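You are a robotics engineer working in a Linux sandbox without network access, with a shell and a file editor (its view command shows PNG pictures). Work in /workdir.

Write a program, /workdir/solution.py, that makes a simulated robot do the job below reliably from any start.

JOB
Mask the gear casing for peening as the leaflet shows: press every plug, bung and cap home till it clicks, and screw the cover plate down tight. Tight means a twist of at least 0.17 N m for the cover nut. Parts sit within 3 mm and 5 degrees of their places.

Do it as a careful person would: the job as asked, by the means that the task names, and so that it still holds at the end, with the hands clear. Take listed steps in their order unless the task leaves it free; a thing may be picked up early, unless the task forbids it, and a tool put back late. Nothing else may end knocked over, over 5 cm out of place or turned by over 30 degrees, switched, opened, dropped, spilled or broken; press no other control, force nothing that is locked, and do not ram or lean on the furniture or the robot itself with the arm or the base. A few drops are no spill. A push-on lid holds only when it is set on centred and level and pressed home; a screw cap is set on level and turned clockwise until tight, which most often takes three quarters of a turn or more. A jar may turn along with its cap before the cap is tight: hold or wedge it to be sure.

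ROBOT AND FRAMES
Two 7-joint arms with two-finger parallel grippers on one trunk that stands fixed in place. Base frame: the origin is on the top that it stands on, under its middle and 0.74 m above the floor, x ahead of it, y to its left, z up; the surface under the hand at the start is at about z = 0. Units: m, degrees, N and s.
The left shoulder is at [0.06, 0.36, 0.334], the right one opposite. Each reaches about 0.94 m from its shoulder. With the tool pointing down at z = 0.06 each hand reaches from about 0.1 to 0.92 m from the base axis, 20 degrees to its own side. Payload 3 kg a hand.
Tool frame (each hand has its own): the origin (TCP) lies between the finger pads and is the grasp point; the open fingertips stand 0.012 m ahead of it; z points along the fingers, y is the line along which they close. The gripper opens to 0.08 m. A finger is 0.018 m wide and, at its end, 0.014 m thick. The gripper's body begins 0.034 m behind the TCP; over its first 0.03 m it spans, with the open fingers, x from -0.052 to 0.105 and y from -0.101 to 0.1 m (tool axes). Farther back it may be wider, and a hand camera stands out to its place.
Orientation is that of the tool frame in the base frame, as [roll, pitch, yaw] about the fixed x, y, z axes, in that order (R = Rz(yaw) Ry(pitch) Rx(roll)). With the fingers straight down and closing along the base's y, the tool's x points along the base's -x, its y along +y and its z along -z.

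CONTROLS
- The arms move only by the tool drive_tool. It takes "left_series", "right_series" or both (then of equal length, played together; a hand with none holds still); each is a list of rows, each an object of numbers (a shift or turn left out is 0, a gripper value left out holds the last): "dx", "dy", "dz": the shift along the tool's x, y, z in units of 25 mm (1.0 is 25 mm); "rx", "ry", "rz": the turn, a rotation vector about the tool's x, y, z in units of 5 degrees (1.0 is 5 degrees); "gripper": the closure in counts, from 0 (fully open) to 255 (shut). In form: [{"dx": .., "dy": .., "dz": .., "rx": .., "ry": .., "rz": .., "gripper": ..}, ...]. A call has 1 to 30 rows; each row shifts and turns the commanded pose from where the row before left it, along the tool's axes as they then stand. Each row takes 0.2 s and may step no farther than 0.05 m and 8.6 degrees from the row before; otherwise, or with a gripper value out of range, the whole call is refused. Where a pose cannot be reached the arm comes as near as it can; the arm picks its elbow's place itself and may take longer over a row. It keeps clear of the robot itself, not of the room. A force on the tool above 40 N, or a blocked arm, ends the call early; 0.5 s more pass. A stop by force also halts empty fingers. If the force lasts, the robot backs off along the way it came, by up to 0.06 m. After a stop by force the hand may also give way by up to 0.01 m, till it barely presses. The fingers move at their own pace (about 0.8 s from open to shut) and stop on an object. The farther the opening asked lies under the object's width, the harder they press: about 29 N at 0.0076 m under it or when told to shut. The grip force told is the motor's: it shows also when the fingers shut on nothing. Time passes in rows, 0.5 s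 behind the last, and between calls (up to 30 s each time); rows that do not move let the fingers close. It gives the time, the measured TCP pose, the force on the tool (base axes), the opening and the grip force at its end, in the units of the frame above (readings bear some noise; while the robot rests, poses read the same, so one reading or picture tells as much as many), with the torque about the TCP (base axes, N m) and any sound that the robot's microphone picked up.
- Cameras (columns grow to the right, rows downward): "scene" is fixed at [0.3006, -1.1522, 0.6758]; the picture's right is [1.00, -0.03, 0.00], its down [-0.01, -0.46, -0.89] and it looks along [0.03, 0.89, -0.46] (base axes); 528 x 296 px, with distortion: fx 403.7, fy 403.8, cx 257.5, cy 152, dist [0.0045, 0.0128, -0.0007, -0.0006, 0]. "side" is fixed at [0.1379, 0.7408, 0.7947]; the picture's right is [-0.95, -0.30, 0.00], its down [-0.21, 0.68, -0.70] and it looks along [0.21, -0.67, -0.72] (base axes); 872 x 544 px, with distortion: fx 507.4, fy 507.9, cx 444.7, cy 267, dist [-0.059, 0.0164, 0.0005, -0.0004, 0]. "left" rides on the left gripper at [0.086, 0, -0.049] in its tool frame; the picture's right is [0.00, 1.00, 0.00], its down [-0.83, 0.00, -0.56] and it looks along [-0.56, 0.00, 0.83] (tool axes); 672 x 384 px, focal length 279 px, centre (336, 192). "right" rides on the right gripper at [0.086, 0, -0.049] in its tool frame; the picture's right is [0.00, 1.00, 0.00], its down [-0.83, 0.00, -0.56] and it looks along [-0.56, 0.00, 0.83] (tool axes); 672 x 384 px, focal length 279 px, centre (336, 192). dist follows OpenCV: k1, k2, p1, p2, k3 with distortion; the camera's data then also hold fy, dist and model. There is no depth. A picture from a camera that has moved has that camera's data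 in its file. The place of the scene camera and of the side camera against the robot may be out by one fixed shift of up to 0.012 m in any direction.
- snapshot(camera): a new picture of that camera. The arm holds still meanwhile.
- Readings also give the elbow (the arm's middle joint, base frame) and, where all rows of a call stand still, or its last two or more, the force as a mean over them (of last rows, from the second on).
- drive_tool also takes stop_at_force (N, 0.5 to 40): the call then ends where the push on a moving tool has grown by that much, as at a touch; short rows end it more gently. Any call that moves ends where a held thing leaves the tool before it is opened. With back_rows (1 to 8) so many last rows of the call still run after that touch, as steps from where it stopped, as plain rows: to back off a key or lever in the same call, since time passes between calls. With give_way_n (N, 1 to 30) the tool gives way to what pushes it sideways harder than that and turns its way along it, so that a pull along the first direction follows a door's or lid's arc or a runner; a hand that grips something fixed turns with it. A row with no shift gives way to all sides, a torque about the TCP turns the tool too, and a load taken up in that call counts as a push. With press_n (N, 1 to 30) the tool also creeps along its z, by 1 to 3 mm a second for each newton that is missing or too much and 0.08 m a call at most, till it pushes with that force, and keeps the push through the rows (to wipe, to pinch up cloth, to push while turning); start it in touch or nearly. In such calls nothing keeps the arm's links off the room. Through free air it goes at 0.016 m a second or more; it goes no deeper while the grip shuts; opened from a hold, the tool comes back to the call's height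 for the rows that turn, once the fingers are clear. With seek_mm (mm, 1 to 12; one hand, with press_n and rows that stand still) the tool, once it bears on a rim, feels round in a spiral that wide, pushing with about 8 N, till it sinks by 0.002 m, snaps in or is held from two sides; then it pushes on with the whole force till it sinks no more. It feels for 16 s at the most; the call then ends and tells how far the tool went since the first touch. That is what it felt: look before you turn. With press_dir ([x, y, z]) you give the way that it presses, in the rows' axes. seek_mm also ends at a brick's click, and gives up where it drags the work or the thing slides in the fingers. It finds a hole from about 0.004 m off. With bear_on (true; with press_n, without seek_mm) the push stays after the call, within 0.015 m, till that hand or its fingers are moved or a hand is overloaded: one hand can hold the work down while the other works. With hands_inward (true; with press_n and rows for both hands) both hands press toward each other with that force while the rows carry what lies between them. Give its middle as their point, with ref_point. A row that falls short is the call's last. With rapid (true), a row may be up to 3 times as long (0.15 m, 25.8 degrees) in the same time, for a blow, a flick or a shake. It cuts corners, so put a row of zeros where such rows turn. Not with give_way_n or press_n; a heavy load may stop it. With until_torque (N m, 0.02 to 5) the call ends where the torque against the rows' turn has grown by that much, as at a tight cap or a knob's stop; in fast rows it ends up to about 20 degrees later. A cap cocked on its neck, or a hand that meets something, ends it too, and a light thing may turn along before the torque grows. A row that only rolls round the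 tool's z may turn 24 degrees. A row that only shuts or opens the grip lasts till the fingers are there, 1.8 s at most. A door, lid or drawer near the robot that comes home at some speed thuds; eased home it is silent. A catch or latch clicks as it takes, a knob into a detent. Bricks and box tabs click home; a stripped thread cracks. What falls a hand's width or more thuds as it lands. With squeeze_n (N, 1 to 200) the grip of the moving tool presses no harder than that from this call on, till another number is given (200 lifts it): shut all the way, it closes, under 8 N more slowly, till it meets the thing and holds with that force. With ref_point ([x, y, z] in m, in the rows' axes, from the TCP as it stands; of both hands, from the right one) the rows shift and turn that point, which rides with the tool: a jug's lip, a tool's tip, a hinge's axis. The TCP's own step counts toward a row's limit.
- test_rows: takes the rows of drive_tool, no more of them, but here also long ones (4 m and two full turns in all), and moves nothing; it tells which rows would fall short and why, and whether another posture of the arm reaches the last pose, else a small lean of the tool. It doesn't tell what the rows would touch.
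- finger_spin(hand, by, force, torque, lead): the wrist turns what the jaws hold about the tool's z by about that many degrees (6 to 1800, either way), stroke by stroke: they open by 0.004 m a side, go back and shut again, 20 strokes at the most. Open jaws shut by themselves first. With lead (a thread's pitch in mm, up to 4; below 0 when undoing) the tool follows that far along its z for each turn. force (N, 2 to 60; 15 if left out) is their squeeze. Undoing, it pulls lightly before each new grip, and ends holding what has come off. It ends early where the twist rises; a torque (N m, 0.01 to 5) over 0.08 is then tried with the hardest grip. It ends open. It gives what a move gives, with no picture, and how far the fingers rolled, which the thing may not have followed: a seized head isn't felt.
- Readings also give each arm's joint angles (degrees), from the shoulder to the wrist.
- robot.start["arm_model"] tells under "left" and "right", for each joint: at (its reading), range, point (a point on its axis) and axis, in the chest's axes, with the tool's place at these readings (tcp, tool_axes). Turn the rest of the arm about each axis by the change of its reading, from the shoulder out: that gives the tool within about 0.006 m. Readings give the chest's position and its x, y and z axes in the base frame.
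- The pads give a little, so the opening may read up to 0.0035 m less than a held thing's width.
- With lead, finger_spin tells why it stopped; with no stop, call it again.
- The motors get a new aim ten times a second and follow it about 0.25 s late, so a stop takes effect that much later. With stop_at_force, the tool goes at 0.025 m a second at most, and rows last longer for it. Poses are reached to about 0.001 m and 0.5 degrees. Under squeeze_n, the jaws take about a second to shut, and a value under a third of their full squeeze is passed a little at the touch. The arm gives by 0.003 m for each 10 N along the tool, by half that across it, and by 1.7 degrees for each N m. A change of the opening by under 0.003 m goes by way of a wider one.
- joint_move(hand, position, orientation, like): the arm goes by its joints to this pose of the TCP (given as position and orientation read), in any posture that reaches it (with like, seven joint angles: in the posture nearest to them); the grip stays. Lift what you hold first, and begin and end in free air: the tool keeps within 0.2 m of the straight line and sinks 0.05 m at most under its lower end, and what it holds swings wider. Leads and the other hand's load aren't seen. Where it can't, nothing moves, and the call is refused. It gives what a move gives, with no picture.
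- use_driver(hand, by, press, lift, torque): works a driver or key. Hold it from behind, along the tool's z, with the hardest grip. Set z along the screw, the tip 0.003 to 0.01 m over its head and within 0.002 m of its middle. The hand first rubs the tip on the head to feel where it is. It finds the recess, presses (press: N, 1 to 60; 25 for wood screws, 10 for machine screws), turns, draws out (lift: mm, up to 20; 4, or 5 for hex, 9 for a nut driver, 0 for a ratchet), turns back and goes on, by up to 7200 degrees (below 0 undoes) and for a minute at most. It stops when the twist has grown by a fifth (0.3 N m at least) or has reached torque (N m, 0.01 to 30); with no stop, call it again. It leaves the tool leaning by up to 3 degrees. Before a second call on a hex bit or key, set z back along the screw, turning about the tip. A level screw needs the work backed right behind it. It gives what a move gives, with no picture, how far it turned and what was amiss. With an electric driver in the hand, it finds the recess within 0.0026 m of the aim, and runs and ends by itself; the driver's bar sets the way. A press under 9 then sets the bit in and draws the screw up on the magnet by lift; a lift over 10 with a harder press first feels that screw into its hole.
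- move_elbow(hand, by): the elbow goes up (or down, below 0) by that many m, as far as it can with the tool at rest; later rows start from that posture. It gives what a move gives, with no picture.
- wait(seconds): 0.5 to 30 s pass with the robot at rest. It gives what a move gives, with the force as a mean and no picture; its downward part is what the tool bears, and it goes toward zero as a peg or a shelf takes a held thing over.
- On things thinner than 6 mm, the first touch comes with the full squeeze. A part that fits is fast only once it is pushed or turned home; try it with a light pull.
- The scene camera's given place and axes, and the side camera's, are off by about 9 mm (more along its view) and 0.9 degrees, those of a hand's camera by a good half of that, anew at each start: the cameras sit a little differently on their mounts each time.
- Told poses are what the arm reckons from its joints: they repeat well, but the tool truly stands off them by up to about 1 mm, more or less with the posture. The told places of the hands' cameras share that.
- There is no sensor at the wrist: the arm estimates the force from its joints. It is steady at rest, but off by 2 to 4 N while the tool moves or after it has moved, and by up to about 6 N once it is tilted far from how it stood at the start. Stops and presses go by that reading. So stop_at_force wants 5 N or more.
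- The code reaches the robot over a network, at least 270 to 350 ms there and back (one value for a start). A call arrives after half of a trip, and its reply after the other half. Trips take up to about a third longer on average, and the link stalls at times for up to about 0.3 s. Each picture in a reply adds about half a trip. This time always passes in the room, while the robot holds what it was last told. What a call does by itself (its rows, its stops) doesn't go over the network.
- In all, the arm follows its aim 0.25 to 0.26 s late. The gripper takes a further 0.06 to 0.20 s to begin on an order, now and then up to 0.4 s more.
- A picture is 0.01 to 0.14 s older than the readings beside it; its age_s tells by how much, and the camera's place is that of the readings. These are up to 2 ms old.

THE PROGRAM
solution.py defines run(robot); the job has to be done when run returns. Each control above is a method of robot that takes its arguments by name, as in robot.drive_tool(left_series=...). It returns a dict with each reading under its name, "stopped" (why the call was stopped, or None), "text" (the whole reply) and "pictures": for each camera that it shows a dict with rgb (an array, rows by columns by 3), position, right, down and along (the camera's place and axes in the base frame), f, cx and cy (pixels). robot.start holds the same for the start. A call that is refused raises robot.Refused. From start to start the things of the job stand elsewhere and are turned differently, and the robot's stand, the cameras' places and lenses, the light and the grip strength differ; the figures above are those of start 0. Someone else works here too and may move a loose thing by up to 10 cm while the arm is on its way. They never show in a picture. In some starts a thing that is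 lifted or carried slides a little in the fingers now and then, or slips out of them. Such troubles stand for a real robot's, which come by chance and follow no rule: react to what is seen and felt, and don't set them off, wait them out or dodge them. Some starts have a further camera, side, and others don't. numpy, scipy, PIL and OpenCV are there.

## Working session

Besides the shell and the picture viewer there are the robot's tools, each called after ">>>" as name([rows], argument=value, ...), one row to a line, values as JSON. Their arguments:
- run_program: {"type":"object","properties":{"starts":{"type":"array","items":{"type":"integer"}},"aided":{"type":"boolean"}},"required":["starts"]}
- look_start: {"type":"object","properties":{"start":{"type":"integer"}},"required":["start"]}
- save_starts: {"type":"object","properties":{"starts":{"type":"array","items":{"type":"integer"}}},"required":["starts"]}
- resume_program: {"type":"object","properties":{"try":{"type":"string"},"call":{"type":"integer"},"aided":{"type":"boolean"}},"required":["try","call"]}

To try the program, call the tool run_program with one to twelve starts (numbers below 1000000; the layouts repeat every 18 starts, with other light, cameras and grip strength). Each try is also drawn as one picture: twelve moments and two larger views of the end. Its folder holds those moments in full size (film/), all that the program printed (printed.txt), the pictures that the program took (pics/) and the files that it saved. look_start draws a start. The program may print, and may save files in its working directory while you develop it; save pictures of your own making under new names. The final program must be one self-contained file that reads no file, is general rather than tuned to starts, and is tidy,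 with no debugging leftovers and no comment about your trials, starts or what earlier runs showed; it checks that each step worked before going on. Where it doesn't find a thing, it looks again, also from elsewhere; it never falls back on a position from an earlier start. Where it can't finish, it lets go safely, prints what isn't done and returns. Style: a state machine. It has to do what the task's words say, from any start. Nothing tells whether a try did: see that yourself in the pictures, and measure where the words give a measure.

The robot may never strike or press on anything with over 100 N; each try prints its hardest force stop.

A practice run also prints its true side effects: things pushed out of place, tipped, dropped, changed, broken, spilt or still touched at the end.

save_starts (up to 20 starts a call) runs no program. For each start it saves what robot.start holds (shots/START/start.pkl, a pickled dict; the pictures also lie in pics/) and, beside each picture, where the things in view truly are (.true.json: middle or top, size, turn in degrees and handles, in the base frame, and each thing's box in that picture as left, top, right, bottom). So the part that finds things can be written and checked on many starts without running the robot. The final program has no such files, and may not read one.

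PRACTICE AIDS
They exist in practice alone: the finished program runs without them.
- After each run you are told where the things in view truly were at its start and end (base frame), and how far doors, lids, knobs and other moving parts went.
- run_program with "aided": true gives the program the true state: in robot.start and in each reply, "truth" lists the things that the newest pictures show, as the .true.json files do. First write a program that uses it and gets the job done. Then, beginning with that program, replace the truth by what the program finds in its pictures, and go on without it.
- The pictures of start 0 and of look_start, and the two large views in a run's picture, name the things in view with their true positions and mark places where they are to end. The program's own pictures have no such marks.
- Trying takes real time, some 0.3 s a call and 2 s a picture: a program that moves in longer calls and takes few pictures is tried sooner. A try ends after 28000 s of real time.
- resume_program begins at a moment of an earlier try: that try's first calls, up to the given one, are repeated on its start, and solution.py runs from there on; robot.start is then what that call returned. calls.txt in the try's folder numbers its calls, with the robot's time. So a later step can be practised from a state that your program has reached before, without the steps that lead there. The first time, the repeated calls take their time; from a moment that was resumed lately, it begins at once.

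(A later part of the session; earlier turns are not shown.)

```bash
cd /workdir; cat src/g_plan.py
```

```text
# --------------------------------------------------------------- planning

TRAVEL_HEIGHTS = (0.15, 0.21, 0.28)
LOOK_HEIGHT = 0.05          # how far over its goal the hand stops to look
PARKED = np.array([-140.0, 9, 86, 120, -9, 58, -20])      # the shoulder is turned to leave room by the foot
COLUMN, WRIST, PALM = slice(0, 7), slice(16, None), slice(25, None)   # groups of the arm's balls
STROKE_START = {"left": 85, "right": -175}     # of the last joint, for screwing
SPACE_CELL = 10 * MM
PAD_HALF = np.array([8.5, 1, 11.5]) * MM
# Where on the pads a pinched point may lie, and what it costs to have it near their edge.
PAD_SPOTS = MM * np.array([[x, 0, z] for x in (-7, -3.5, 0, 3.5, 7) for z in np.arange(-5, 10.1, 1.25)])
PAD_COSTS = ((PAD_SPOTS / PAD_HALF) ** 4).sum(1) * 2
# From tight to roomy: play round the fingers and under them, round the body and under it,
# and how much wider than the part the fingers open (mm); then the cost of having no more room.
PLAYS = ((0, 0.7, 4, 2, 8, 2.5), (2, 0.9, 5, 3, 10, 0.8), (3, 1.1, 7, 6, 14, 0.3), (6, 1.3, 10, 10, 18, 0.0))
BODY_SKIN = np.vstack([box_skin(low, high, 7 * MM) for low, high in HAND_BOXES])


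def gaps(balls, radii, others, other_radii):
    """For each posture, the least gap between two sets of balls."""
    apart = np.linalg.norm(balls[:, :, None] - others[..., None, :, :], axis=-1)
    return (apart - radii[:, None] - other_radii).min((1, 2))


@lru_cache
def finger_skin(shut, wide):
    """Points round the space that the fingers sweep between two openings."""
    slices = []
    for z in np.arange(12, -38, -2) * MM:
        half, inner, outer = (np.interp(-z, -FINGER_SHAPE[:, 0], column) for column in FINGER_SHAPE.T[1:])
        points = box_skin(np.array([-half, shut / 2 + inner, z - MM]), np.array([half, wide / 2 + outer, z]), 2 * MM)
        rim = (abs(points[:, 0]) == half) | np.isin(points[:, 1], (points[:, 1].min(), points[:, 1].max()))
        slices.append(points[(points[:, 2] == z) & (rim | (not slices))])
    return np.vstack([np.vstack(slices) * [1, side, 1] for side in (-1, 1)])


def span_of(kind, tool, breadth=PAD_HALF[0] + 2 * MM):
    """How wide the part is between the fingers, for a pose of the tool in its frame."""
    x, y, z = tool.local(skin_of(kind)).T
    return 2 * abs(y[(abs(x) < breadth) & (z < 13 * MM)]).max()


@dataclass
class Grip:
    """A way to hold a part: the tool's pose in the part's frame."""
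    cost: float
    tilt: float
    tool: Pose


@lru_cache
def grips_of(kind):
    """The grips on a part's handle, the best first: straight, centred and along much of it."""
    low, high, _ = kind.handle - kind.length / 2
    line = np.outer(np.arange(low + MM / 4, high, MM / 2), UP)
    grips = []
    for tilt, side, rise in product(range(-70, 71, 7), np.arange(-12, 13, 1.5), np.arange(7.6, 30, 1.5)):
        tool = Pose(np.array([side * MM, 0, low + rise * MM]), pointing_down(0, tilt))
        held = (abs(tool.local(line)) < PAD_HALF).all(1).sum() / 2
        if held > 5 and (kind is PLATE or span_of(kind, tool) < kind.width + MM):
            grips.append(Grip((tilt / 55) ** 2 + 0.6 * bool(tilt) + abs(side) / 10 + 14 / held, tilt, tool))
    return sorted(grips, key=lambda grip: grip.cost)


def pinches_of(part):
    """Orientations in which the fingers can close on a part where it lies, with their costs, the best first."""
    options = []
    for yaw, tilt, roll in product(range(0, 360, 10), range(-40, 66, 5), (0, -5, 5, -13, 13)):
        axes = pointing_down(yaw) @ turn(0, roll) @ turn(1, tilt)
        skew = (2.5 * np.degrees(np.arccos(min(abs(axes[:, 1] @ part.pose.R[:, 0]), 1))) if part.kind is PLATE
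                else abs(90 - angle_between(axes[:, 1], part.axis)) * (2.5 if part.tilt < 45 else 1))
        if skew < 46:
            options.append(((tilt / 55) ** 2 + (skew / 22) ** 2 + abs(roll) / 20, tilt, axes))
    return sorted(options, key=lambda option: option[0])


def anchors_of(kind):
    """Points within a part on which the pads can close."""
    if kind is PLATE:
        return MM * np.array([[0, y, 2.5] for y in range(-40, 41, 10)])
    return np.outer(np.linspace(-1, 1, 6) * (kind.length / 2 - 3.5 * MM), UP)


def spins_of(kind):
    """The turns about a part's axis in which it can be gripped."""
    return turn(2, (90, 270) if kind is PLATE else np.arange(0, 360, 15))


@dataclass
class Stance:
    """Where a hand works, how wide it opens there, and the posture above it from which it comes down."""
    cost: float
    tool: Pose
    opening: float
    above: np.ndarray


@dataclass
class Plan:
    """How one part gets to a seat, or to a free spot if there is no seat."""
    cost: float
    hand: str
    part: Part
    seat: Seat
    target: Pose
    pick: Stance
    place: Stance


class Space:
    """The free space of the arms, over a height map; the arm that doesn't work stands parked."""

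    def __init__(self, arms, heights):
        self.arms, self.heights = arms, heights
        step = round(SPACE_CELL / MM)
        coarse = heights.reshape(heights.shape[0] // step, step, -1, step).max((1, 3))
        self.distance = distance_transform_edt(np.arange(0, 0.7, SPACE_CELL) > coarse[..., None], SPACE_CELL)

    def clearance(self, hand, joints, other=PARKED, travelling=True):
        """For each posture, how much more room it leaves than it must.

        The hand itself counts only in travel; at work, the planner fits its true shape in.
        """
        arm, second = self.arms[hand], self.arms[other_hand(hand)]
        balls = arm.balls(joints)
        cells = (balls - np.r_[BENCH[0] + SPACE_CELL / 2, 0]) / SPACE_CELL
        room = map_coordinates(self.distance, cells.transpose(2, 0, 1), order=1, mode="nearest") - BALL_RADIUS
        room[:, PALM] = np.minimum(room, balls[..., 2] - BALL_RADIUS - 0.05)[:, PALM] - 0.015
        moving = slice(8, None if travelling else PALM.start)
        fixed = np.vstack([arm.foot, MAST_BALLS, second.foot])
        return np.min([room[:, moving].min(1) - 0.014,
                       gaps(balls[:, moving], BALL_RADIUS[moving], fixed[:, :3], fixed[:, 3]) - 0.021,
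                       gaps(balls[:, 8:], BALL_RADIUS[8:], second.balls(other)[0], BALL_RADIUS) - 0.027,
                       gaps(balls[:, WRIST], BALL_RADIUS[WRIST], balls[:, COLUMN], BALL_RADIUS[COLUMN]) - 0.021], 0)

    def posture(self, hand, tool, near, exits=None):
        """The easiest posture for a pose and its cost, or None.

        With exits, it is the posture at one of those points from which the hand can come down to the pose.
        """
        arm = self.arms[hand]
        low, margin = arm.postures(tool)
        low, margin = low[margin > 5], margin[margin > 5]
        efforts = ((low[:, 2] / 80) ** 2 + (low[:, 4] / 90) ** 2 + np.maximum(20 - margin, 0) / 10
                   + np.maximum(25 - abs(low[:, 5]), 0) / 15 + np.maximum(100 - low[:, 3], 0) / 50)
        for point in (exits or [tool.p]) if len(low) else ():
            high, margin = arm.postures(Pose(point, tool.R))
            high = high[margin > 5]
            changes = np.linalg.norm(high[:, None] - low, axis=2)
            follows, change = changes.argmin(1), changes.min(1)
            costs = efforts[follows] + change / 100 + abs(high - near).max(1) / 400
            order = [i for i in costs.argsort() if change[i] < 50]
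            for some in (order[:8], order[8::2]):
                spare = self.clearance(hand, low[follows[some]], travelling=False) if some else np.zeros(0)
                if (spare > 0).any():
                    spare = np.minimum(spare, self.clearance(hand, high[some]))
                    totals = np.where(spare > 0, costs[some] + np.maximum(0.025 - spare, 0) / 0.02, np.inf)
                    if totals.min() < np.inf:
                        return high[some[totals.argmin()]], totals.min()
        return None, np.inf

    def route(self, hand, start, goal, other):
        """Postures that lead from one to another by straight moves of the joints, or None."""
        least = min(0.0, *self.clearance(hand, np.array([start, goal]), other)) - 0.004

        def free(a, b):
            way = np.linspace(a, b, int(abs(a - b).max() / 3) + 2)
            return all(self.clearance(hand, some, other).min() > least for some in (way[::5], way))

        if free(start, goal):
            return [goal]
        arm, random = self.arms[hand], np.random.default_rng(0)
        for spread in (6, 12, 24, 40):
            stops = start + np.outer(random.random(120), goal - start) + random.normal(0, spread, (120, 7))
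            stops = np.clip(stops, arm.low + 8, arm.high - 8)
            stops = stops[self.clearance(hand, stops, other) > 0.015]
            stops = sorted(stops, key=lambda stop: np.linalg.norm(stop - start) + np.linalg.norm(stop - goal))[:30]
            firsts = [stop for stop in stops if free(start, stop)]
            lasts = [stop for stop in stops if free(stop, goal)]
            for first, last in sorted(product(firsts, lasts), key=lambda pair: np.linalg.norm(pair[0] - pair[1]))[:40]:
                if free(first, last):
                    return [first, goal] if first is last else [first, last, goal]
        return None

    def viewpoints(self, point, joints):
        """A hand, and two of its postures from which its camera sees a point from different sides."""
        options = []
        for hand in HANDS:
            found = []
            for yaw, height in product(range(0, 360, 30), TRAVEL_HEIGHTS):
                back = 0.6 * (height - point[2]) - 0.06
                tool = Pose(np.r_[point[:2], height] - turn(2, yaw)[:, 0] * back, pointing_down(yaw))
                posture, cost = self.posture(hand, tool, joints[hand])
                found.append((cost + 10 * height, yaw, posture))
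            options += [(a[0] + b[0] + 2 * abs(np.cos(np.radians(a[1] - b[1]))), hand, [a[2], b[2]])
                        for a, b in combinations(found, 2) if a[1] != b[1]]
        cost, hand, postures = min(options, key=lambda option: option[0])
        return hand, postures if cost < np.inf else []


class Planner:
    """Chooses hand, grip and postures for one part; it shuns stances that have failed."""

    def __init__(self, space, room, part, joints, failed):
        self.space, self.room, self.part, self.joints, self.failed = space, room, part, joints, failed
        heights = room.heights(without=part)
        stamp(heights, flat_pose(0, 0, 0), MAST_SHAPE)
        for arm in space.arms.values():
            stamp(heights, flat_pose(*arm.shoulder[:2], 0), FOOT_SHAPE)
        self.widened = [heights]
        for shape in (cv2.MORPH_RECT, cv2.MORPH_CROSS) * 5:
            self.widened.append(cv2.dilate(self.widened[-1], cv2.getStructuringElement(shape, (3, 3))))
        self._postures = {}

    def play(self, positions, rotations, width):
        """For poses of the tool, which of PLAYS it has on its way straight down; else -1."""
        levels, alive = np.full(len(positions), -1), np.nonzero(rotations[:, 2, 2] < -0.3)[0]
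        for level, (beside, under, around, below, wider, _) in enumerate(PLAYS):
            fingers = finger_skin(self.part.kind.width, width + wider * MM)
            for stride, (skin, play, drop) in product((23, 1), ((fingers, beside, under), (BODY_SKIN, around, below))):
                if not len(alive):
                    return levels
                points = skin[::stride] @ rotations[alive].transpose(0, 2, 1) + positions[alive, None]
                alive = alive[(points[..., 2] - self.widened[play][cells_of(points)]).min(1) > drop * MM]
            levels[alive] = level
        return levels

    def exits(self, tool, outward):
        """Points at which the hand may leave a pose: straight up, or slanting away from an arm's foot."""
        points = [np.r_[tool.p[:2], height] for height in TRAVEL_HEIGHTS]
        for point in (points[0] + outward * way for way in (0.05, 0.1) if outward.any()):
            line = np.linspace(tool.p + UP * LOOK_HEIGHT, point, 5) - UP * 0.025
            if (self.play(line, np.array([tool.R] * 5), self.part.kind.width) >= 0).all():
                points.append(point)
        return points

    def stance(self, hand, tool, level, width):
        """The stance at a pose that has that play. Postures are shared among poses near each other."""
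        outward = min(((tool.p - arm.shoulder) * [1, 1, 0] for arm in self.space.arms.values()), key=np.linalg.norm)
        cramped = np.linalg.norm(outward) < 0.22
        key = (hand, *np.rint(tool.p / (0.008 if cramped else 0.04)), *np.rint(tool.R.ravel() * 20))
        if key not in self._postures:
            exits = self.exits(tool, unit(outward) * cramped)
            self._postures[key] = self.space.posture(hand, tool, self.joints[hand], exits)
        above, effort = self._postures[key]
        *_, wider, cost = PLAYS[level]
        cost += 3 * sum(other == hand and np.linalg.norm(pose.p - tool.p) < 0.02
                        and turn_between(pose.R, tool.R) < 20 for other, pose in self.failed)
        return Stance(cost + effort, tool, min(width + wider * MM, FULL_OPENING), above)

    def stances(self, hands, pose, grip, like=None):
        """For each hand that has one, its best stance with that grip on the part at a pose.

        If `like` is given, only stances that are turned about as that pose count.
        """
        frames, width = pose.R @ spins_of(self.part.kind), self.part.kind.width
        if like is not None:
            frames = frames[turn_between(frames @ grip.tool.R, like.R) < 17]
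        positions, rotations = frames @ grip.tool.p + pose.p, frames @ grip.tool.R
        levels, best = self.play(positions, rotations, width), {}
        for hand, spin in product(hands, np.argsort(-levels, kind="stable")[:(levels >= 0).sum()]):
            bound = best[hand].cost if hand in best else np.inf
            if PLAYS[levels[spin]][-1] + 0.25 < bound:
                stance = self.stance(hand, Pose(positions[spin], rotations[spin]), levels[spin], width)
                if stance.cost < bound:
                    best[hand] = stance
        return best

    def to_seat(self, pose, hands=HANDS, like=None):
        """The best plan to bring the part from a pose to a free seat, or None."""
        best, enough, tried = None, np.inf, Counter()
        for grip in grips_of(self.part.kind):
            if grip.cost > enough:
                break
            hopeful = tried[grip.tilt] < 6 and abs(angle_between(pose.R[:, 2], UP) - abs(grip.tilt)) < 62
            picks = self.stances(hands, pose, grip, like) if hopeful else {}
            tried[grip.tilt] += bool(picks)
            for _, seat, target in self.free_seats:
                bound = best.cost - grip.cost - 0.25 if best else np.inf
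                able = [hand for hand in picks if picks[hand].cost < bound]
                for hand, place in (self.stances(able, target, grip) if able else {}).items():
                    cost = grip.cost + picks[hand].cost + place.cost
                    if not best or cost < best.cost:
                        best = Plan(cost, hand, self.part, seat, target, picks[hand], place)
                        enough = (grip.cost + cost - 1.2) / 2
        return best

    def pinch(self, hands, axes):
        """For each hand that has one, its best stance for a pinch in that orientation."""
        part, options = self.part, []
        for anchor in anchors_of(part.kind):
            tool = Pose(part.pose.place(anchor), axes)
            width = 2 * MM * np.ceil(span_of(part.kind, part.pose.inverse().then(tool), 16 * MM) / (2 * MM))
            positions = tool.place(-PAD_SPOTS)
            levels = self.play(positions, np.broadcast_to(axes, (len(positions), 3, 3)), width)
            costs = PAD_COSTS + np.linalg.norm(anchor) / part.kind.length
            options += [(costs[i] + PLAYS[levels[i]][-1], costs[i], positions[i], levels[i], width)
                        for i in np.nonzero(levels >= 0)[0]]
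        best = {}
        for hand, (_, cost, position, level, width) in product(hands, sorted(options, key=lambda o: o[0])[:24]):
            stance = None if hand in best else self.stance(hand, Pose(position, axes), level, width)
            if stance and stance.cost < np.inf:
                best[hand] = replace(stance, cost=stance.cost + cost)
        return best

    def to_free_spot(self, hands=HANDS, like=None):
        """The best plan to pinch the part in any way and put it on a free spot, or None."""
        best, enough, tried = None, np.inf, Counter()
        for cost, tilt, axes in pinches_of(self.part):
            if cost > enough:
                break
            if tried[tilt] > 2 or like is not None and turn_between(axes, like.R) > 17:
                continue
            for hand, pick in self.pinch(hands, axes).items():
                tried[tilt] += 1
                held = squared(pick.tool.inverse().then(self.part.pose), self.part.kind)
                plan = self.put_down(hand, held, self.free_spots)
                if plan and (not best or cost + pick.cost + plan.cost < best.cost):
                    best = replace(plan, cost=cost + pick.cost + plan.cost, pick=pick)
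                    enough = cost + (pick.cost + plan.cost - 1.5) / 2
        return best

    def put_down(self, hand, held, targets):
        """The best plan to bring the part, held like that, to one of the targets (cost, seat, pose); or None."""
        grip, best = Grip(0, 0, held.inverse()), None
        for cost, seat, target in targets:
            place = None if best and cost + 0.5 > best.cost else self.stances([hand], target, grip).get(hand)
            if place and (not best or cost + place.cost < best.cost):
                best = Plan(cost + place.cost, hand, self.part, seat, target, None, place)
        return best

    def to_screw(self, seat):
        """A plan to grip the nut on this seat from straight above, at the start of a stroke; or None."""
        plans = []
        for hand, yaw in product(HANDS, range(0, 360, 10)):
            tool = Pose(self.part.pose.p + UP * (16 * MM - NUT.length / 2), pointing_down(yaw))
            stance = self.stance(hand, tool, 1, NUT.width)
            if stance.cost < np.inf:
                cost = stance.cost + abs(stance.above[6] - STROKE_START[hand]) / 30
                plans.append(Plan(cost, hand, self.part, seat, self.room.seat_pose(seat), stance, stance))
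        return min(plans, key=lambda plan: plan.cost, default=None)

    @cached_property
    def free_seats(self):
        return [(0, seat, self.room.seat_pose(seat)) for seat in self.room.seats
                if seat.kind is self.part.kind and not seat.filled]

    @cached_property
    def free_spots(self):
        """Poses for the part on open stretches of the mat, with what it costs to go on from there."""
        kind = self.part.kind
        taken = (self.widened[0][::10, ::10] > 0) | self.room.barred[::10, ::10]
        open_by = distance_transform_edt(~taken) * 10 * MM
        x, y = np.meshgrid(*(BENCH[0, i] + np.arange(taken.shape[i]) * 10 * MM for i in (0, 1)), indexing="ij")
        targets = []
        for arm in self.space.arms.values():
            worth = np.minimum(open_by, 0.11) - 0.25 * np.hypot(x - 0.42, (y - 0.25 * arm.side) / 2)
            cell = np.unravel_index(worth.argmax(), worth.shape)
            for axis in resting_axes(kind)[:9 if kind.lying and self.part.tilt > 45 else 1]:
                target = pose_along([x[cell], y[cell], lowest_of(kind, axis) + 0.5 * MM], axis)
                onward = self.to_seat(target)
                targets.append((onward.cost if onward else 25, target))
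        least = min(cost for cost, _ in targets)
        return sorted(((cost - least, None, target) for cost, target in targets), key=lambda target: target[0])
```

```bash
cd /workdir; cat src/h_rig.py; cat debug.py; cat lg.sh; cat ed.py
```

```text
# ------------------------------------------------------------------ moving

ROW_NAMES = ("dx", "dy", "dz", "rx", "ry", "rz")
ROW_TIME, ROW_SHIFT, ROW_TURN, MOST_ROWS = 0.2, 25 * MM, 5.0, 30
FULL_OPENING = 80 * MM
CONTACT_SPEED, CAREFUL_SPEED, FREE_SPEED = 0.008, 0.025, 0.15


class Halted(Exception):
    """A move was refused, found no way, or was stopped by something."""


def closure(opening):
    """A row that only moves the fingers."""
    return {"gripper": round(255 * (1 - np.clip(opening / FULL_OPENING, 0, 1)))}


def step_of(row):
    """The shift and turn that a row stands for."""
    values = np.array([row.get(name, 0.0) for name in ROW_NAMES])
    return Pose(values[:3] * ROW_SHIFT, from_rotvec(np.radians(values[3:] * ROW_TURN)))


def rows_between(start, end, speed, opening=None):
    """Rows along the straight line between two poses."""
    shift, spin = (end.p - start.p) @ start.R, to_rotvec(start.R.T @ end.R)
    count = int(np.ceil(max(np.linalg.norm(shift) / (speed * ROW_TIME), np.degrees(np.linalg.norm(spin)) / 7) - 0.01))
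    fingers = {} if opening is None else closure(opening)
    return [dict(zip(ROW_NAMES, np.r_[shift @ from_rotvec(spin * row / count) / ROW_SHIFT / count,
                                      np.degrees(spin) / ROW_TURN / count].tolist()), **fingers)
            for row in range(count)]


def twist(degrees, lead=0.0):
    """Rows that turn the tool clockwise about its z, while it follows a thread of that lead."""
    count = int(abs(degrees) / 23) + 1
    return [{"rz": degrees / count / ROW_TURN, "dz": degrees / count / 360 * lead / ROW_SHIFT}] * count


class Rig:
    """The robot: its readings, its hand cameras and its moves."""

    def __init__(self, robot):
        self.robot, self.readings = robot, dict(robot.start)
        chest = np.array(robot.start["chest position"])
        self.arms = {hand: Arm(hand, robot.start["arm_model"][hand], chest) for hand in HANDS}
        self.cameras = {hand: Camera(hand, robot.start["pictures"][hand], self.tool(hand)) for hand in HANDS}
        self.aims = {hand: self.tool(hand) for hand in HANDS}      # the commanded poses, from which rows start

    def call(self, control, **arguments):
        try:
            reply = getattr(self.robot, control)(**arguments)
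        except self.robot.Refused as refusal:
            raise Halted(str(refusal)) from None
        self.readings.update(reply)
        return reply

    def tool(self, hand):
        axes = Rotation.from_euler("xyz", self.readings[f"{hand}_orientation"], degrees=True).as_matrix()
        return Pose(np.array(self.readings[f"{hand}_position"]), axes)

    def opening(self, hand):
        return self.readings[f"{hand}_gripper_width"]

    @property
    def joints(self):
        return {hand: np.array(self.readings[f"{hand}_joint angles"]) for hand in HANDS}

    def view(self, hand, picture):
        """A picture that was taken at the present readings."""
        camera, balls = self.cameras[hand], [MAST_BALLS]
        for name, arm in self.arms.items():
            links = np.c_[arm.balls(self.joints[name])[0], BALL_RADIUS]
            balls += [arm.foot, links[:WRIST.start] if name == hand else links]
        tool = Pose(self.tool(hand).p, axes_of(picture) @ camera.told.R.T)
        return View(camera, tool, self.opening(hand), picture["rgb"], np.vstack(balls))

    def look(self, hand):
        return self.view(hand, self.call("snapshot", camera=hand)["pictures"][hand])

    def drive(self, hand, rows, **options):
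        """Plays rows till they end or are stopped; the reply's text holds that of all calls."""
        text = ""
        for first in range(0, len(rows), MOST_ROWS):
            some = rows[first:first + MOST_ROWS]
            reply = self.call("drive_tool", **{f"{hand}_series": some}, **options)
            text += reply["text"]
            self.aims[hand] = reduce(Pose.then, map(step_of, some), self.aims[hand])
            if reply["stopped"] or "press_n" in options or self.lag(hand) > 15 * MM:
                self.aims[hand] = self.tool(hand)
                break
        return {**reply, "text": text}

    def lag(self, hand):
        return np.linalg.norm(self.tool(hand).p - self.aims[hand].p)

    def glide(self, hand, pose, opening=None):
        """Moves straight to a pose through free air, while the fingers go to that opening."""
        reply = self.drive(hand, rows_between(self.aims[hand], pose, FREE_SPEED, opening) + [{}])
        if reply["stopped"] or np.linalg.norm(self.tool(hand).p - pose.p) > 5 * MM:
            raise Halted(reply["stopped"] or "the hand fell short")

    def lower(self, hand, pose, slow_over, force, opening=None):
        """Moves over a pose and straight down to it, slowly at the end; a push of that force ends it."""
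        drop = max(self.aims[hand].p[2] - pose.p[2] - 4 * MM, 0)
        over, near = pose.shifted(UP * drop), pose.shifted(UP * min(slow_over, drop))
        rows = (rows_between(self.aims[hand], over, CAREFUL_SPEED if drop > slow_over else CONTACT_SPEED, opening)
                + rows_between(over, near, CAREFUL_SPEED) + rows_between(near, pose, CONTACT_SPEED))
        return self.drive(hand, rows + [{}], stop_at_force=force)

    def lift(self, hand, height, opening=None, then=None):
        """Sets the fingers to an opening, moves straight up to a height, and on to a point."""
        aim = self.aims[hand]
        top = aim.shifted(UP * max(height - aim.p[2], 0))
        rows = ([] if opening is None else [closure(opening)]) + rows_between(aim, top, FREE_SPEED)
        if then is not None:
            rows += rows_between(top, Pose(then, top.R), FREE_SPEED)
        if rows:
            self.drive(hand, rows + [{}])

    def travel(self, hand, goal, space):
        """Brings an arm into a posture by a way that is clear of the room and of the robot."""
        start = self.joints[hand]
        if abs(start - goal).max() < 3:
            return
        route = space.route(hand, start, goal, self.joints[other_hand(hand)])
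        if route is None:
            raise Halted("there is no clear way")
        for stop in route:
            self._swing(hand, stop)

    def _swing(self, hand, joints, halvings=2):
        """A straight move of the joints; one that is refused is tried in halves."""
        pose = self.arms[hand].tool(joints)
        try:
            reply = self.call("joint_move", hand=hand, position=pose.p.tolist(), like=joints.tolist(),
                              orientation=Rotation.from_matrix(pose.R).as_euler("xyz", degrees=True).tolist())
        except Halted:
            if not halvings:
                raise
            for stop in ((self.joints[hand] + joints) / 2, joints):
                self._swing(hand, stop, halvings - 1)
        else:
            self.aims[hand] = self.tool(hand) if reply["stopped"] else pose
            if reply["stopped"]:
                raise Halted(reply["stopped"])


# ======================= development harness (not part of the final program)
import pickle as _pickle, time as _time, traceback as _tb
np.set_printoptions(suppress=True, precision=1, linewidth=200)
_L = []
_VIEWS = []
_JOB = []
def _log(*a):
    _L.append(' '.join(str(x) for x in a))
def _flush():
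    open('log.txt', 'w').write('\n'.join(_L) + '\n')
    _pickle.dump(_VIEWS, open('views.pkl', 'wb'))
_print = print
def print(*a):
    t = _JOB[0].rig.readings['t'] if _JOB else 0
    _log('PRINT', *a); _print(f'[{t:.0f}]', *[str(x)[:160] for x in a])
_call = Rig.call
_N = [0]
def _mm(v): return np.array(v) * 1000
def _TGT(self, h, k, control):
    return np.array(k['position']) if control == 'joint_move' else self.aims[h].p if control != 'drive_tool' else reduce(Pose.then, map(step_of, k[h + '_series']), self.aims[h]).p
def _wrapcall(self, control, **k):
    h = k.get('hand') or k.get('camera') or ('left' if 'left_series' in k else 'right' if 'right_series' in k else None)
    try:
        r = _call(self, control, **k)
    except Halted as e:
        _log('   REFUSED', control, h, str(e)[:300]); raise
    _N[0] += 1
    if self.readings['t'] > (260 if _STOP else 2400): _print('WATCHDOG'); raise SystemError
    R = self.readings
    if control == 'snapshot':
        _VIEWS.append(dict(n=_N[0], hand=h, state=_JOB[1], picture={a: b for a, b in r['pictures'][h].items() if a != 'rgb'},
                           readings={a: b for a, b in R.items() if a not in ('pictures', 'arm_model', 'text')}))
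        _log(f'  {_N[0]} snapshot {h}')
    elif control != 'wait':
        extra = [l.replace('; the commanded pose is now the measured one', '').replace('stopped in row', 'STOP').replace(' hand)', ')').replace('tool went since the first touch', 'went')[:150] for l in r['text'].split('\n') if l and not l.startswith(('left_', 'right_', 'chest', 't:', 'left joints', 'right joints', 'stops so far'))]
        opts = {a: (round(b, 2) if isinstance(b, float) else b) for a, b in k.items() if a not in ('hand', 'position', 'orientation', 'like', 'left_series', 'right_series', 'press_dir')}
        n = len(k.get(h + '_series', [])) if h else 0
        drift = ''
        if control == 'joint_move': drift = 'd%.0f' % abs(np.array(k['like']) - R[h + '_joint angles']).max()
        _log(f"  {_N[0]} t{R['t']:.1f} {control[:5]}{n or ''} {h[0]}", _mm(R[h + '_position']), 'q', np.round(R[h + '_joint angles']).astype(int), drift,
             'F', np.array(R[h + '_ft_force']), 'g%.1f/%.0f' % (R[h + '_gripper_width'] * 1000, R[h + '_gripper_force']), 'e', _mm(R[h + '_position'] - _TGT(self, h, k, control)), opts or '', *extra)
    return r
Rig.call = _wrapcall
def _wrapstate(name):
    f = getattr(Job, name)
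    def g(self):
        _JOB[:] = [self, name]
        if name in _STOP: raise SystemError
        _log(name.upper(), self.part.kind.name if self.part and name not in ('choose', 'search') else '')
        t = _time.process_time(); s = f(self)
        if name in ('survey', 'search', 'examine'):
            _log('  casing', _mm(self.room.casing.p), round(heading(self.room.casing.R[:, 0]), 2))
            for p in self.room.loose:
                if name != 'examine' or np.linalg.norm(p.pose.p - self.part.pose.p) < 0.11:
                    _log('   ', p.kind.name, _mm(p.pose.p), 't%.0f n%d' % (p.tilt, len(p.sights)), '%.1f' % p.proof if p.proof else '')
        if name == 'survey':
            _pickle.dump(dict(casing=(self.room.casing.p, self.room.casing.R), mounts={h: (c.mount.p, c.mount.R) for h, c in self.rig.cameras.items()}), open('cal.pkl', 'wb'))
        if name in ('choose', 'approach') and self.plan and s in (State.APPROACH, State.GRIP):
            pl = self.plan; gr = pl.part.pose.inverse().then(pl.pick.tool)
            _log('  plan', pl.hand, pl.part.kind.name, _mm(pl.part.pose.p), 't%.0f' % pl.part.tilt, '->', _mm(pl.target.p), 'cost %.1f %.1f %.1f' % (pl.cost, pl.pick.cost, pl.place.cost),
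                 'th%.0f o%.1f z%.1f w%.0f' % (angle_between(-gr.R[:, 2], UP), np.hypot(*gr.p[:2]) * 1000, (gr.p[2] + pl.part.kind.length / 2) * 1000, (pl.pick.opening - pl.part.kind.width) * 1000), 'cpu %.1f' % (_time.process_time() - t))
        if name in ('grip', 'carry') and self.held is not None:
            _log('  held', _mm(self.held.p), 'lean %.1f %.1f' % (np.degrees(np.arctan2(self.held.R[0, 2], -self.held.R[2, 2])), np.degrees(self.held.R[1, 2])), 'shift' if name == 'carry' else '', _mm(self.shift) if name == 'carry' and self.plan.seat else '')
            if name == 'carry': _VIEWS[-1]['held'] = (self.part.kind.name, self.held.p, self.held.R)
        return s
    setattr(Job, name, g)
for _s in State:
    if _s is not State.DONE: _wrapstate(_s.name.lower())
def _spy(owner, name, fmt):
    f = getattr(owner, name) if owner else globals()[name]
    def g(*a, **k):
        r = f(*a, **k); _log('   ', name, fmt(a, r)); return r
    if owner: setattr(owner, name, g)
    else: globals()[name] = g
_spy(Job, 'stroke', lambda a, r: (round(r[0]), r[1], a[0].rig.readings[a[0].hand + '_torque'][2]))
_spy(None, 'calibrate', lambda a, r: r[1])
_spy(Room, 'in_hand', lambda a, r: r is not None)
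_spy(Room, 'shows_at', lambda a, r: (a[2].name, r))
def run(robot):
    try:
        _pickle.dump({a: b for a, b in dict(robot.start).items() if a != 'truth'}, open('start.pkl', 'wb'))
        Job(robot).run()
    except SystemError:
        pass
    except Exception:
        _log(_tb.format_exc()); _print(_tb.format_exc()[-900:])
    finally:
        _flush()
#!/bin/bash
# lg.sh run from_t to_t
python3 - "$@" <<'P'
import sys,re
t=0;a,b=float(sys.argv[2]),float(sys.argv[3]);skip=False
for l in open(f'/workdir/runs/{sys.argv[1]}/log.txt'):
    m=re.match(r'\s+\d+ t([\d.]+)',l)
    if m: t=float(m.group(1))
    if a<=t<=b:
        if re.match(r'\s+\d+ snapshot',l) and len(sys.argv)<5: continue
        l=re.sub(r' e \[[^\]]*\]','',l.rstrip())
        for x,y in (('the force on the tool changed by as much as was asked','FSTOP'),("; the commanded pose now lies on the row's",''),('stop_at_force','saf'),('the force on the tool passed its limit at','LIMIT'),('(the readings are from after the stop)',''),('until_torque','ut'),('the torque grew by the amount asked','TQ')): l=l.replace(x,y)
        print(re.sub(r'\s+',' ',l).replace('[ ','[')[:190])
P
def sub(f,a,b,n=1):
    f='/workdir/src/'+f
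    s=open(f).read(); assert a in s,(f,a); open(f,'w').write(s.replace(a,b,n))
def cut(f,a,z,b):
    """replace from start of a up to start of z"""
    f='/workdir/src/'+f
    s=open(f).read(); i=s.index(a); j=len(s) if z is None else s.index(z,i); open(f,'w').write(s[:i]+b+s[j:])
```

```bash
cd /workdir; cat src/i_job.py
```

```text
# ---------------------------------------------------------- state machine

class State(Enum):
    SURVEY = auto()      # map the bench, calibrate the cameras, find the parts
    CHOOSE = auto()      # plan the next part of the leaflet
    SEARCH = auto()      # look for parts again, from other places
    EXAMINE = auto()     # look at one part closely from two sides
    APPROACH = auto()    # go over the part and see that it is still there
    GRIP = auto()
    CARRY = auto()       # go over its place and see how it sits in the fingers
    REPLAN = auto()      # find another way to put down what the fingers hold
    SET = auto()         # put it on its seat and drive it home
    LAY = auto()         # put it on a free spot, to grip it better from there
    RELEASE = auto()
    TIGHTEN = auto()     # screw a nut down
    RECOVER = auto()     # get the hand clear after a halted move
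    INSPECT = auto()     # look over the finished casing
    FINISH = auto()
    DONE = auto()


# Poses for the survey: x, y to the hand's own side, z, tilt.
WIDE_VIEWS = ((0.38, 0.52, 0.30, 34), (0.40, 0.46, 0.30, 6), (0.40, 0.14, 0.30, 8), (0.33, 0.17, 0.27, 45))
PRESS_FORCES, PULL_FORCE = (22, 32), 8
THREAD_PITCH, NUT_START = 1 * MM, 6.3 * MM      # a nut's thread takes so far over its seat
STROKE_ANGLE, STROKE_TORQUE = 270, 0.25
MOST_SETS, MOST_SEARCHES, MOST_HALTS = 4, 3, 25


class Job:
    """Each state is the method of its name, which gives the next state."""

    def __init__(self, robot):
        self.rig, self.room = Rig(robot), Room()
        self.space = Space(self.rig.arms, self.room.heights())
        self.hand = HANDS[0]
        self.part = self.plan = None
        self.stance = None             # the one that the hand has gone down to
        self.held = None               # the pose of the held part in the tool frame
        self.width = 0.0               # the opening at which it is held
        self.shift = np.zeros(3)       # of the seat, as the hand's camera sees it from close by
        self.failed = []               # hands and poses at which a move went wrong
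        self.turns_left = {kind: 14 + 6 * len(places_of(kind)) for kind in KINDS}
        self.sets = self.searches = self.halts = self.inspections = 0
        self.random = np.random.default_rng(0)

    def run(self):
        state = State.SURVEY
        while state is not State.DONE:
            try:
                state = getattr(self, state.name.lower())()
            except Halted as halt:
                self.note_failure(f"Halted in {state.name.lower()}: {halt}")
                self.halts += 1
                ending = state is State.FINISH or self.halts > MOST_HALTS
                state = State.DONE if state is State.FINISH else State.FINISH if ending else State.RECOVER
        missing = [seat.kind.name for seat in self.room.seats if not seat.done]
        print(f"Not done: {', '.join(missing)}." if missing else "The casing is masked.")

    # -- helpers

    def go(self, hand, posture):
        """Parks the other arm, and brings this one into a posture."""
        self.hand = hand
        self.rig.travel(other_hand(hand), PARKED, self.space)
        self.rig.travel(hand, posture, self.space)

    def view_from(self, hand, posture):
        self.go(hand, posture)
        self.rig.call("wait", seconds=0.5)
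        return self.rig.look(hand)

    def views_from(self, hand, poses):
        """Pictures from those of the poses that the hand can reach."""
        views = []
        for pose in poses:
            posture, _ = self.space.posture(hand, pose, self.rig.joints[hand])
            if posture is not None:
                views.append(self.view_from(hand, posture))
        return views

    def wide_views(self, hand, scatter):
        side = self.rig.arms[hand].side
        offsets = self.random.uniform(-1, 1, (len(WIDE_VIEWS), 3)) * [0.05, 0.08, 60] * scatter
        return self.views_from(hand, [Pose(np.array([x + dx, side * y + 0.04 + dy, z]), pointing_down(yaw, tilt))
                                      for (x, y, z, tilt), (dx, dy, yaw) in zip(WIDE_VIEWS, offsets)])

    def casing_views(self, hand, yaws):
        middle = self.room.casing.p + UP * 0.2
        return self.views_from(hand, [Pose(middle + turn(2, yaw)[:, 0] * 0.01, pointing_down(yaw, 18)) for yaw in yaws])

    def remap(self):
        self.space = Space(self.rig.arms, self.room.heights())

    def planner(self, part):
        return Planner(self.space, self.room, part, self.rig.joints, self.failed)

    def note_failure(self, message):
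        print(message)
        if self.stance:
            self.failed.append((self.hand, self.stance.tool))

    def come_over(self, stance, height, opening=None):
        """Brings the plan's hand to that height over a stance, and gives its picture from there."""
        self.hand, self.stance = self.plan.hand, stance
        self.go(self.hand, stance.above)
        self.rig.glide(self.hand, stance.tool.shifted(UP * height), opening)
        return self.rig.look(self.hand)

    def rise(self, opening=None):
        """Sets the fingers, and lifts the working hand to where it may travel."""
        rig, stance, self.stance = self.rig, self.stance, None
        way_out = stance and rig.arms[self.hand].tool(stance.above).p
        if stance and np.linalg.norm(rig.tool(self.hand).p - stance.tool.p) < np.linalg.norm(way_out - stance.tool.p):
            rig.lift(self.hand, min(stance.tool.p[2] + LOOK_HEIGHT, way_out[2]), opening, way_out)
            opening = None
        for height in TRAVEL_HEIGHTS:
            rig.lift(self.hand, height - 2 * MM, opening)
            joints, opening = rig.joints, None
            if self.space.clearance(self.hand, joints[self.hand][None], joints[other_hand(self.hand)])[0] > -0.008:
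                break

    def shut(self, least, most):
        """Shuts the fingers, and tells whether they stopped on something between those widths."""
        self.rig.drive(self.hand, [closure(0)])
        self.width = self.rig.opening(self.hand)
        return least - 4 * MM < self.width < most + 2 * MM

    def holding(self):
        return self.rig.opening(self.hand) > min(self.width, self.part.kind.width) - 3 * MM

    def let_go(self):
        """Opens the fingers a little, and lifts the hand."""
        self.held = None
        self.rise(self.width + 9 * MM)

    def lost(self):
        print(f"The {self.part.kind.name} has left the fingers.")
        self.let_go()
        return State.SEARCH

    # -- looking

    def survey(self):
        rig, room = self.rig, self.room
        views = [] if self.halts else [rig.view(hand, rig.robot.start["pictures"][hand]) for hand in HANDS]
        for hand in HANDS:
            tool = rig.tool(hand)
            rig.glide(hand, Pose(np.array([min(tool.p[0], 0.42), tool.p[1], max(tool.p[2], 0.34)]), tool.R))
        views += [view for hand in HANDS for view in self.wide_views(hand, scatter=bool(self.halts))]
        room.casing = find_casing(views, room.seats)
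        if room.casing is None:
            raise Halted("the casing doesn't show")
        views = [view for hand in HANDS[::-1] for view in self.casing_views(hand, (-75, 0, 75))] + views
        room.casing, misfit = calibrate(views, room.seats, room.casing)
        if misfit > 0.6 or not room.furnish(views):
            raise Halted("the pictures don't fit the casing and its leaflet")
        room.surveyed = True
        room.detect(views)
        room.detect_plate(views)
        return State.CHOOSE

    def search(self):
        self.searches += 1
        self.remap()
        views = self.casing_views(self.hand, (-60, 60))
        for hand in (self.hand, other_hand(self.hand)):
            views += self.wide_views(hand, scatter=self.searches > 1)
        self.room.loose = []
        self.room.detect(views)
        if not self.room.seats[0].filled:
            self.room.detect_plate(views)
        return State.CHOOSE

    def examine(self):
        self.part.examined = True
        hand, postures = self.space.viewpoints(self.part.pose.p, self.rig.joints)
        self.room.examine(self.part, [self.view_from(hand, posture) for posture in postures])
        return State.CHOOSE

    def inspect(self):
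        self.inspections += 1
        views = self.casing_views(self.hand, (-50, 50))
        for seat in self.room.seats:
            pose = self.room.seat_pose(seat)
            if seat.done and not any(self.room.shows_at(view, seat.kind, pose) for view in views):
                print(f"A {seat.kind.name} is off its seat.")
                self.room.clear(seat)
                return State.SEARCH
        return State.FINISH

    # -- choosing

    def choose(self):
        room = self.room
        self.remap()
        waiting = [seat for seat in room.seats if not seat.done and self.turns_left[seat.kind]
                   and (seat.kind is not NUT or room.seats[0].done)]
        if not waiting:
            return State.INSPECT if self.inspections < 3 else State.FINISH
        kind = waiting[0].kind
        self.turns_left[kind] -= 1
        for seat in waiting:
            if seat.kind is kind and seat.filled:
                self.part = room.part_on(seat)
                self.plan = self.planner(self.part).to_screw(seat)
                return State.TIGHTEN if self.plan else State.CHOOSE
        parts = sorted((part for part in room.loose if part.kind is kind), key=self.urgency)
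        for self.part in parts:
            if not self.part.examined and (self.part.tilt > 6 or len(self.part.sights) < 2 or kind is NUT):
                return State.EXAMINE
        for self.part, to_seat in self.moves_for(parts):
            planner = self.planner(self.part)
            self.plan = planner.to_seat(self.part.pose) if to_seat else planner.to_free_spot()
            if self.plan:
                return State.APPROACH
        if self.searches < MOST_SEARCHES:
            return State.SEARCH
        self.turns_left[kind] = self.searches = 0
        return State.CHOOSE

    def urgency(self, part):
        """Parts that gave trouble come last; lying ones first, as few seats suit their grips."""
        troubles = sum(np.linalg.norm(pose.p - part.pose.p) < 0.04 for _, pose in self.failed)
        return troubles // 2, part.tilt < 30, abs(part.pose.p[1] - self.rig.arms[self.hand].shoulder[1])

    def moves_for(self, parts):
        """What to try in turn: a part to its seat, a part to a free spot, a neighbour out of the way."""
        yield from product(parts, [True])
        yield from product(parts, [False])
        for part, neighbour in product(parts, self.room.loose):
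            if neighbour not in parts and np.linalg.norm(neighbour.pose.p - part.pose.p) < 0.07:
                yield neighbour, False

    # -- fetching

    def approach(self):
        plan, part, before = self.plan, self.part, self.part.pose
        self.room.review(self.come_over(plan.pick, LOOK_HEIGHT, plan.pick.opening))
        self.plan = None
        if part in self.room.loose and np.linalg.norm(part.pose.p - before.p) < 8 * MM:
            planner = self.planner(part)
            self.plan = (planner.to_seat(part.pose, [plan.hand], plan.pick.tool) if plan.seat
                         else planner.to_free_spot([plan.hand], plan.pick.tool))
        if self.plan:
            return State.GRIP
        self.note_failure(f"The {part.kind.name} doesn't lie as planned.")
        self.rise()
        return State.CHOOSE

    def grip(self):
        rig, part, kind, pick = self.rig, self.part, self.part.kind, self.plan.pick
        rig.lower(self.hand, pick.tool, 5 * MM, 10, pick.opening)
        tool = rig.tool(self.hand)
        widths = (kind.width, kind.width) if self.plan.seat else (2 * kind.rings[0, 2] + 2 * MM, pick.opening - 5 * MM)
        if np.linalg.norm(tool.p - pick.tool.p) > 2.5 * MM:
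            self.note_failure(f"The fingers didn't get down to the {kind.name}.")
        elif not self.shut(*widths):
            self.note_failure(f"The fingers didn't get the {kind.name}.")
        else:
            self.held, self.sets = squared(tool.inverse().then(part.pose), kind), 0
            self.room.loose.remove(part)
            self.rise()
            return State.CARRY if self.holding() else self.lost()
        self.rise(pick.opening)
        part.examined = False
        return State.EXAMINE

    def carry(self):
        plan, kind = self.plan, self.part.kind
        view = self.come_over(plan.place, kind.entry - kind.seated + 15 * MM if plan.seat else LOOK_HEIGHT)
        if not self.holding():
            return self.lost()
        seen = self.room.in_hand(view, kind, view.tool.then(self.held))
        if seen:
            self.held = view.tool.inverse().then(seen)
        self.sets += 1
        tool = self.tool_for(plan.target)
        if np.linalg.norm(tool.p - plan.place.tool.p) > 3 * MM or turn_between(tool.R, plan.place.tool.R) > 7:
            print(f"The {kind.name} has shifted in the fingers.")
            if self.sets < 2 * MOST_SETS:
                return State.REPLAN
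        if not plan.seat:
            return State.LAY
        self.shift = casing_shift(view, self.room.seats, self.room.casing)
        return State.SET

    def replan(self):
        self.rise()
        if not self.holding():
            return self.lost()
        planner, held = self.planner(self.part), squared(self.held, self.part.kind)
        to_seat = self.plan.seat and self.sets < MOST_SETS and planner.put_down(self.hand, held, planner.free_seats)
        plan = to_seat or planner.put_down(self.hand, held, planner.free_spots)
        if not plan:
            raise Halted("there is no place to put the part down")
        self.plan = plan
        return State.CARRY

    # -- putting on

    def tool_for(self, target):
        """The tool's pose that brings the held part to a target, turned as little as may be."""
        part = self.rig.tool(self.hand).then(self.held)
        if self.part.kind is PLATE:
            turned = min(target.R @ turn(2, (0, 180)), key=lambda axes: turn_between(axes, part.R))
            return Pose(target.p, turned).then(self.held.inverse())
        return leaned(part, target.p, target.R[:, 2]).then(self.held.inverse())

    def set(self):
        kind = self.part.kind
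        home = self.tool_for(self.plan.target.shifted(self.shift))
        seated = self.slip_on(home) if kind in (PLATE, NUT) else self.press_home(home)
        if not self.holding():
            return self.lost()
        if seated:
            return State.RELEASE
        self.note_failure(f"The {kind.name} didn't go home.")
        return State.REPLAN

    def height_over(self, home):
        return self.rig.tool(self.hand).p[2] - home.p[2]

    def feel_in(self, force):
        """Eases off, and lets the held part feel its way in, straight down."""
        self.rig.lift(self.hand, self.rig.tool(self.hand).p[2] + 3 * MM)
        down = self.rig.tool(self.hand).R.T @ -UP
        return self.rig.drive(self.hand, [{}] * 10, press_n=force, seek_mm=3, press_dir=down.tolist())

    def slip_on(self, home):
        """Lowers the plate over its studs, or a nut onto the start of its thread."""
        kind = self.part.kind
        rest = home.shifted(UP * NUT_START * (kind is NUT))
        self.rig.lower(self.hand, rest.shifted(-UP * 1.5 * MM), kind.entry - kind.seated + 4 * MM, 7)
        if self.height_over(rest) > 1.5 * MM:
            self.feel_in(6)
        return self.height_over(rest) < 2 * MM

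    def press_home(self, home):
        """Presses till the part clicks; where it meets the rim, it feels its way in first."""
        kind = self.part.kind
        for force in PRESS_FORCES:
            deep = home.shifted(-UP * force * 0.27 * MM)
            reply = self.rig.lower(self.hand, deep, kind.entry - kind.seated + home.p[2] - deep.p[2] + 2 * MM, force)
            if "snap" in reply["text"] or self.height_over(home) > 5 * MM and "snap" in self.feel_in(12)["text"]:
                return True
            home = Pose(np.r_[self.rig.tool(self.hand).p[:2], home.p[2]], home.R)
        return self.height_over(home) < 1.5 * MM and self.is_fast(home)

    def is_fast(self, home):
        """Tries the held part with a light pull."""
        self.rig.lift(self.hand, home.p[2])
        rows = rows_between(home, home.shifted(UP * 8 * MM), CONTACT_SPEED)
        return bool(self.rig.drive(self.hand, rows, stop_at_force=PULL_FORCE)["stopped"])

    def release(self):
        room, seat = self.room, self.plan.seat
        self.let_go()
        view = self.rig.look(self.hand)
        pose = self.plan.target.shifted(UP * NUT_START * (seat.kind is NUT))
        if not room.shows_at(view, seat.kind, pose):
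            print(f"The {seat.kind.name} didn't stay on its seat.")
            return State.SEARCH
        room.fitted.append(Part(seat.kind, pose))
        seat.filled, seat.done = True, seat.kind is not NUT
        self.searches = 0
        room.review(view)
        return State.CHOOSE

    def lay(self):
        self.rig.lower(self.hand, self.tool_for(self.plan.target).shifted(-UP * MM), 6 * MM, 6)
        self.part = Part(self.part.kind, self.rig.tool(self.hand).then(self.held))
        self.room.loose.append(self.part)
        self.let_go()
        return State.EXAMINE

    # -- screwing

    def stroke(self, start):
        """Turns the nut, then opens and goes back to that start of the next stroke.

        Gives how far it turned, and whether the torque stopped it.
        """
        rig, hand, degrees = self.rig, self.hand, STROKE_ANGLE
        wrist = rig.joints[hand][6]
        stopped = bool(rig.drive(hand, twist(degrees, THREAD_PITCH), until_torque=STROKE_TORQUE)["stopped"])
        if stopped:
            rolled = abs(rig.joints[hand][6] - wrist)
            degrees = rolled + wrap(heading(start.R[:, 0]) - heading(rig.tool(hand).R[:, 0]) - rolled)
        back = twist(-degrees)
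        there = reduce(Pose.then, map(step_of, back), rig.aims[hand])
        rig.drive(hand, [closure(self.plan.pick.opening)] + back + rows_between(there, start, CAREFUL_SPEED) + [{}])
        return degrees, stopped

    def tighten(self):
        """The nut is tight once it stops twice at one angle, or once the fingers slip round it on its seat."""
        plan, nut, view = self.plan, self.part, self.come_over(self.plan.pick, 25 * MM, self.plan.pick.opening)
        start = plan.pick.tool.shifted(casing_shift(view, self.room.seats, self.room.casing))
        self.rig.lower(self.hand, start, 3 * MM, 10)
        travel, turned, stops, tight = nut.pose.p[2] - plan.target.p[2], 0.0, 0, False
        while not tight and self.shut(NUT.width, NUT.width):
            sunk = min(travel, (turned + STROKE_ANGLE / 2) / 360 * THREAD_PITCH)
            degrees, stopped = self.stroke(start.shifted(-UP * sunk))
            turned, stops = turned + max(degrees, 20), (stops if degrees < 60 else 0) + stopped
            tight = stops > 2 or turned / 360 > travel / THREAD_PITCH + 1.5
        self.rise(plan.pick.opening)
        view = self.rig.look(self.hand)
        nut.pose.p[2] = np.clip(self.room.height_of(view, nut), plan.target.p[2], plan.target.p[2] + NUT_START)
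        if not self.room.shows_at(view, NUT, nut.pose):
            print("The cover nut has come off its stud.")
            self.room.clear(plan.seat)
            return State.SEARCH
        plan.seat.done = tight and nut.pose.p[2] < plan.target.p[2] + 1.5 * MM
        return State.CHOOSE

    # -- troubles and the end

    def recover(self):
        if not self.room.surveyed:
            return State.SURVEY
        if self.held is not None:
            return State.REPLAN
        self.rise()
        return State.CHOOSE

    def finish(self):
        if self.held is not None:
            tool = self.rig.tool(self.hand)
            self.rig.lower(self.hand, Pose(np.r_[tool.p[:2], 10 * MM], tool.R), 1, 6)
            self.let_go()
        self.rise()
        self.go(self.hand, PARKED)
        return State.DONE


def run(robot):
    Job(robot).run()
```

```bash
cd /workdir; ls runs | tail -40; grep -n "PRINT" runs/019_start23/log.txt | cut -c1-200; grep -n "small plug" runs/019_start23/log.txt | tail -60 | cut -c1-200
```

```text
014_start3
014_start4
014_start5
014_start6
015_start0
016_start0
017_start1
017_start2
017_start3
017_start4
017_start5
017_start6
018_start10
018_start11
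018_start12
018_start13
018_start14
018_start15
018_start16
018_start17
018_start6
018_start7
018_start8
018_start9
019_start18
019_start19
019_start20
019_start21
019_start22
019_start23
019_start24
019_start25
019_start26
019_start27
019_start28
019_start29
020_start27
021_start29
022_start29
023_start29
61:PRINT The cover plate doesn't lie as planned.
853:PRINT Not done: small plug.
589:SET small plug
591:RELEASE small plug
594:    shows_at ('small plug', np.True_)
596:  plan left small plug [236.2 506.2  16.1] t0 -> [411.8 295.8  68.5] cost 3.4 0.8 0.5 th42 o0.0 z30.2 w18 cpu 9.4
597:APPROACH small plug
603:  plan left small plug [236.6 505.9  16.7] t0 -> [411.8 295.8  68.5] cost 3.3 1.1 0.3 th35 o0.0 z31.7 w18 cpu 1.4
604:GRIP small plug
609:CARRY small plug
615:SET small plug
617:RELEASE small plug
620:    shows_at ('small plug', np.True_)
622:  plan left small plug [440.1 529.1  16.1] t0 -> [413.1  41.8  68.5] cost 2.8 1.5 0.5 th0 o0.0 z27.2 w18 cpu 1.7
623:APPROACH small plug
627:  plan left small plug [440.2 529.3  16.3] t0 -> [413.1  41.8  68.5] cost 2.8 1.4 0.5 th0 o0.0 z27.2 w18 cpu 1.3
628:GRIP small plug
633:CARRY small plug
639:SET small plug
641:RELEASE small plug
644:    shows_at ('small plug', np.True_)
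646:  plan left small plug [269.4 589.1  16. ] t0 -> [267.1  41.7  68.5] cost 2.9 0.8 0.4 th21 o0.0 z30.2 w18 cpu 5.1
647:APPROACH small plug
651:  plan left small plug [269.6 588.8  16.5] t1 -> [267.1  41.7  68.5] cost 2.9 0.6 0.5 th21 o0.0 z30.2 w18 cpu 1.8
652:GRIP small plug
657:CARRY small plug
664:SET small plug
666:RELEASE small plug
669:    shows_at ('small plug', np.True_)
671:  plan right small plug [217.7 267.5  10.5] t107 -> [ 420.  -370.     8.2] cost 10.7 1.9 2.9 th101 o6.8 z16.1 w16 cpu 21.5
672:APPROACH small plug
679:  plan right small plug [217.7 267.5  10.5] t107 -> [ 420.  -370.     8.2] cost 10.2 1.4 3.4 th101 o6.8 z16.1 w16 cpu 15.8
680:GRIP small plug
685:CARRY small plug
691:LAY small plug
694:EXAMINE small plug
700:    small plug [ 420.1 -370.5    8. ] t96 n2 
702:  plan right small plug [ 420.1 -370.5    8. ] t96 -> [265.9 189.6  68.5] cost 7.9 1.0 1.8 th70 o10.5 z28.7 w18 cpu 0.5
703:APPROACH small plug
707:  plan right small plug [ 420.1 -370.5    7.8] t95 -> [265.9 189.6  68.5] cost 7.4 0.4 1.9 th70 o10.5 z28.7 w18 cpu 0.4
708:GRIP small plug
713:CARRY small plug
720:SET small plug
722:RELEASE small plug
725:    shows_at ('small plug', np.True_)
750:    small plug [169.6 263.3   7.4] t96 n4 
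752:EXAMINE small plug
759:    small plug [169.7 263.2   7.5] t96 n6 
784:    small plug [170.  262.8   8.4] t98 n3 
786:EXAMINE small plug
793:    small plug [170.  262.9   8.2] t98 n5 
818:    small plug [170.  263.2   7.7] t96 n5 
820:EXAMINE small plug
827:    small plug [169.8 263.1   7.8] t96 n7 
830:INSPECT small plug
846:    shows_at ('small plug', np.True_)
847:    shows_at ('small plug', np.True_)
848:    shows_at ('small plug', np.True_)
849:    shows_at ('small plug', np.True_)
850:    shows_at ('small plug', np.True_)
851:FINISH small plug
853:PRINT Not done: small plug.
```

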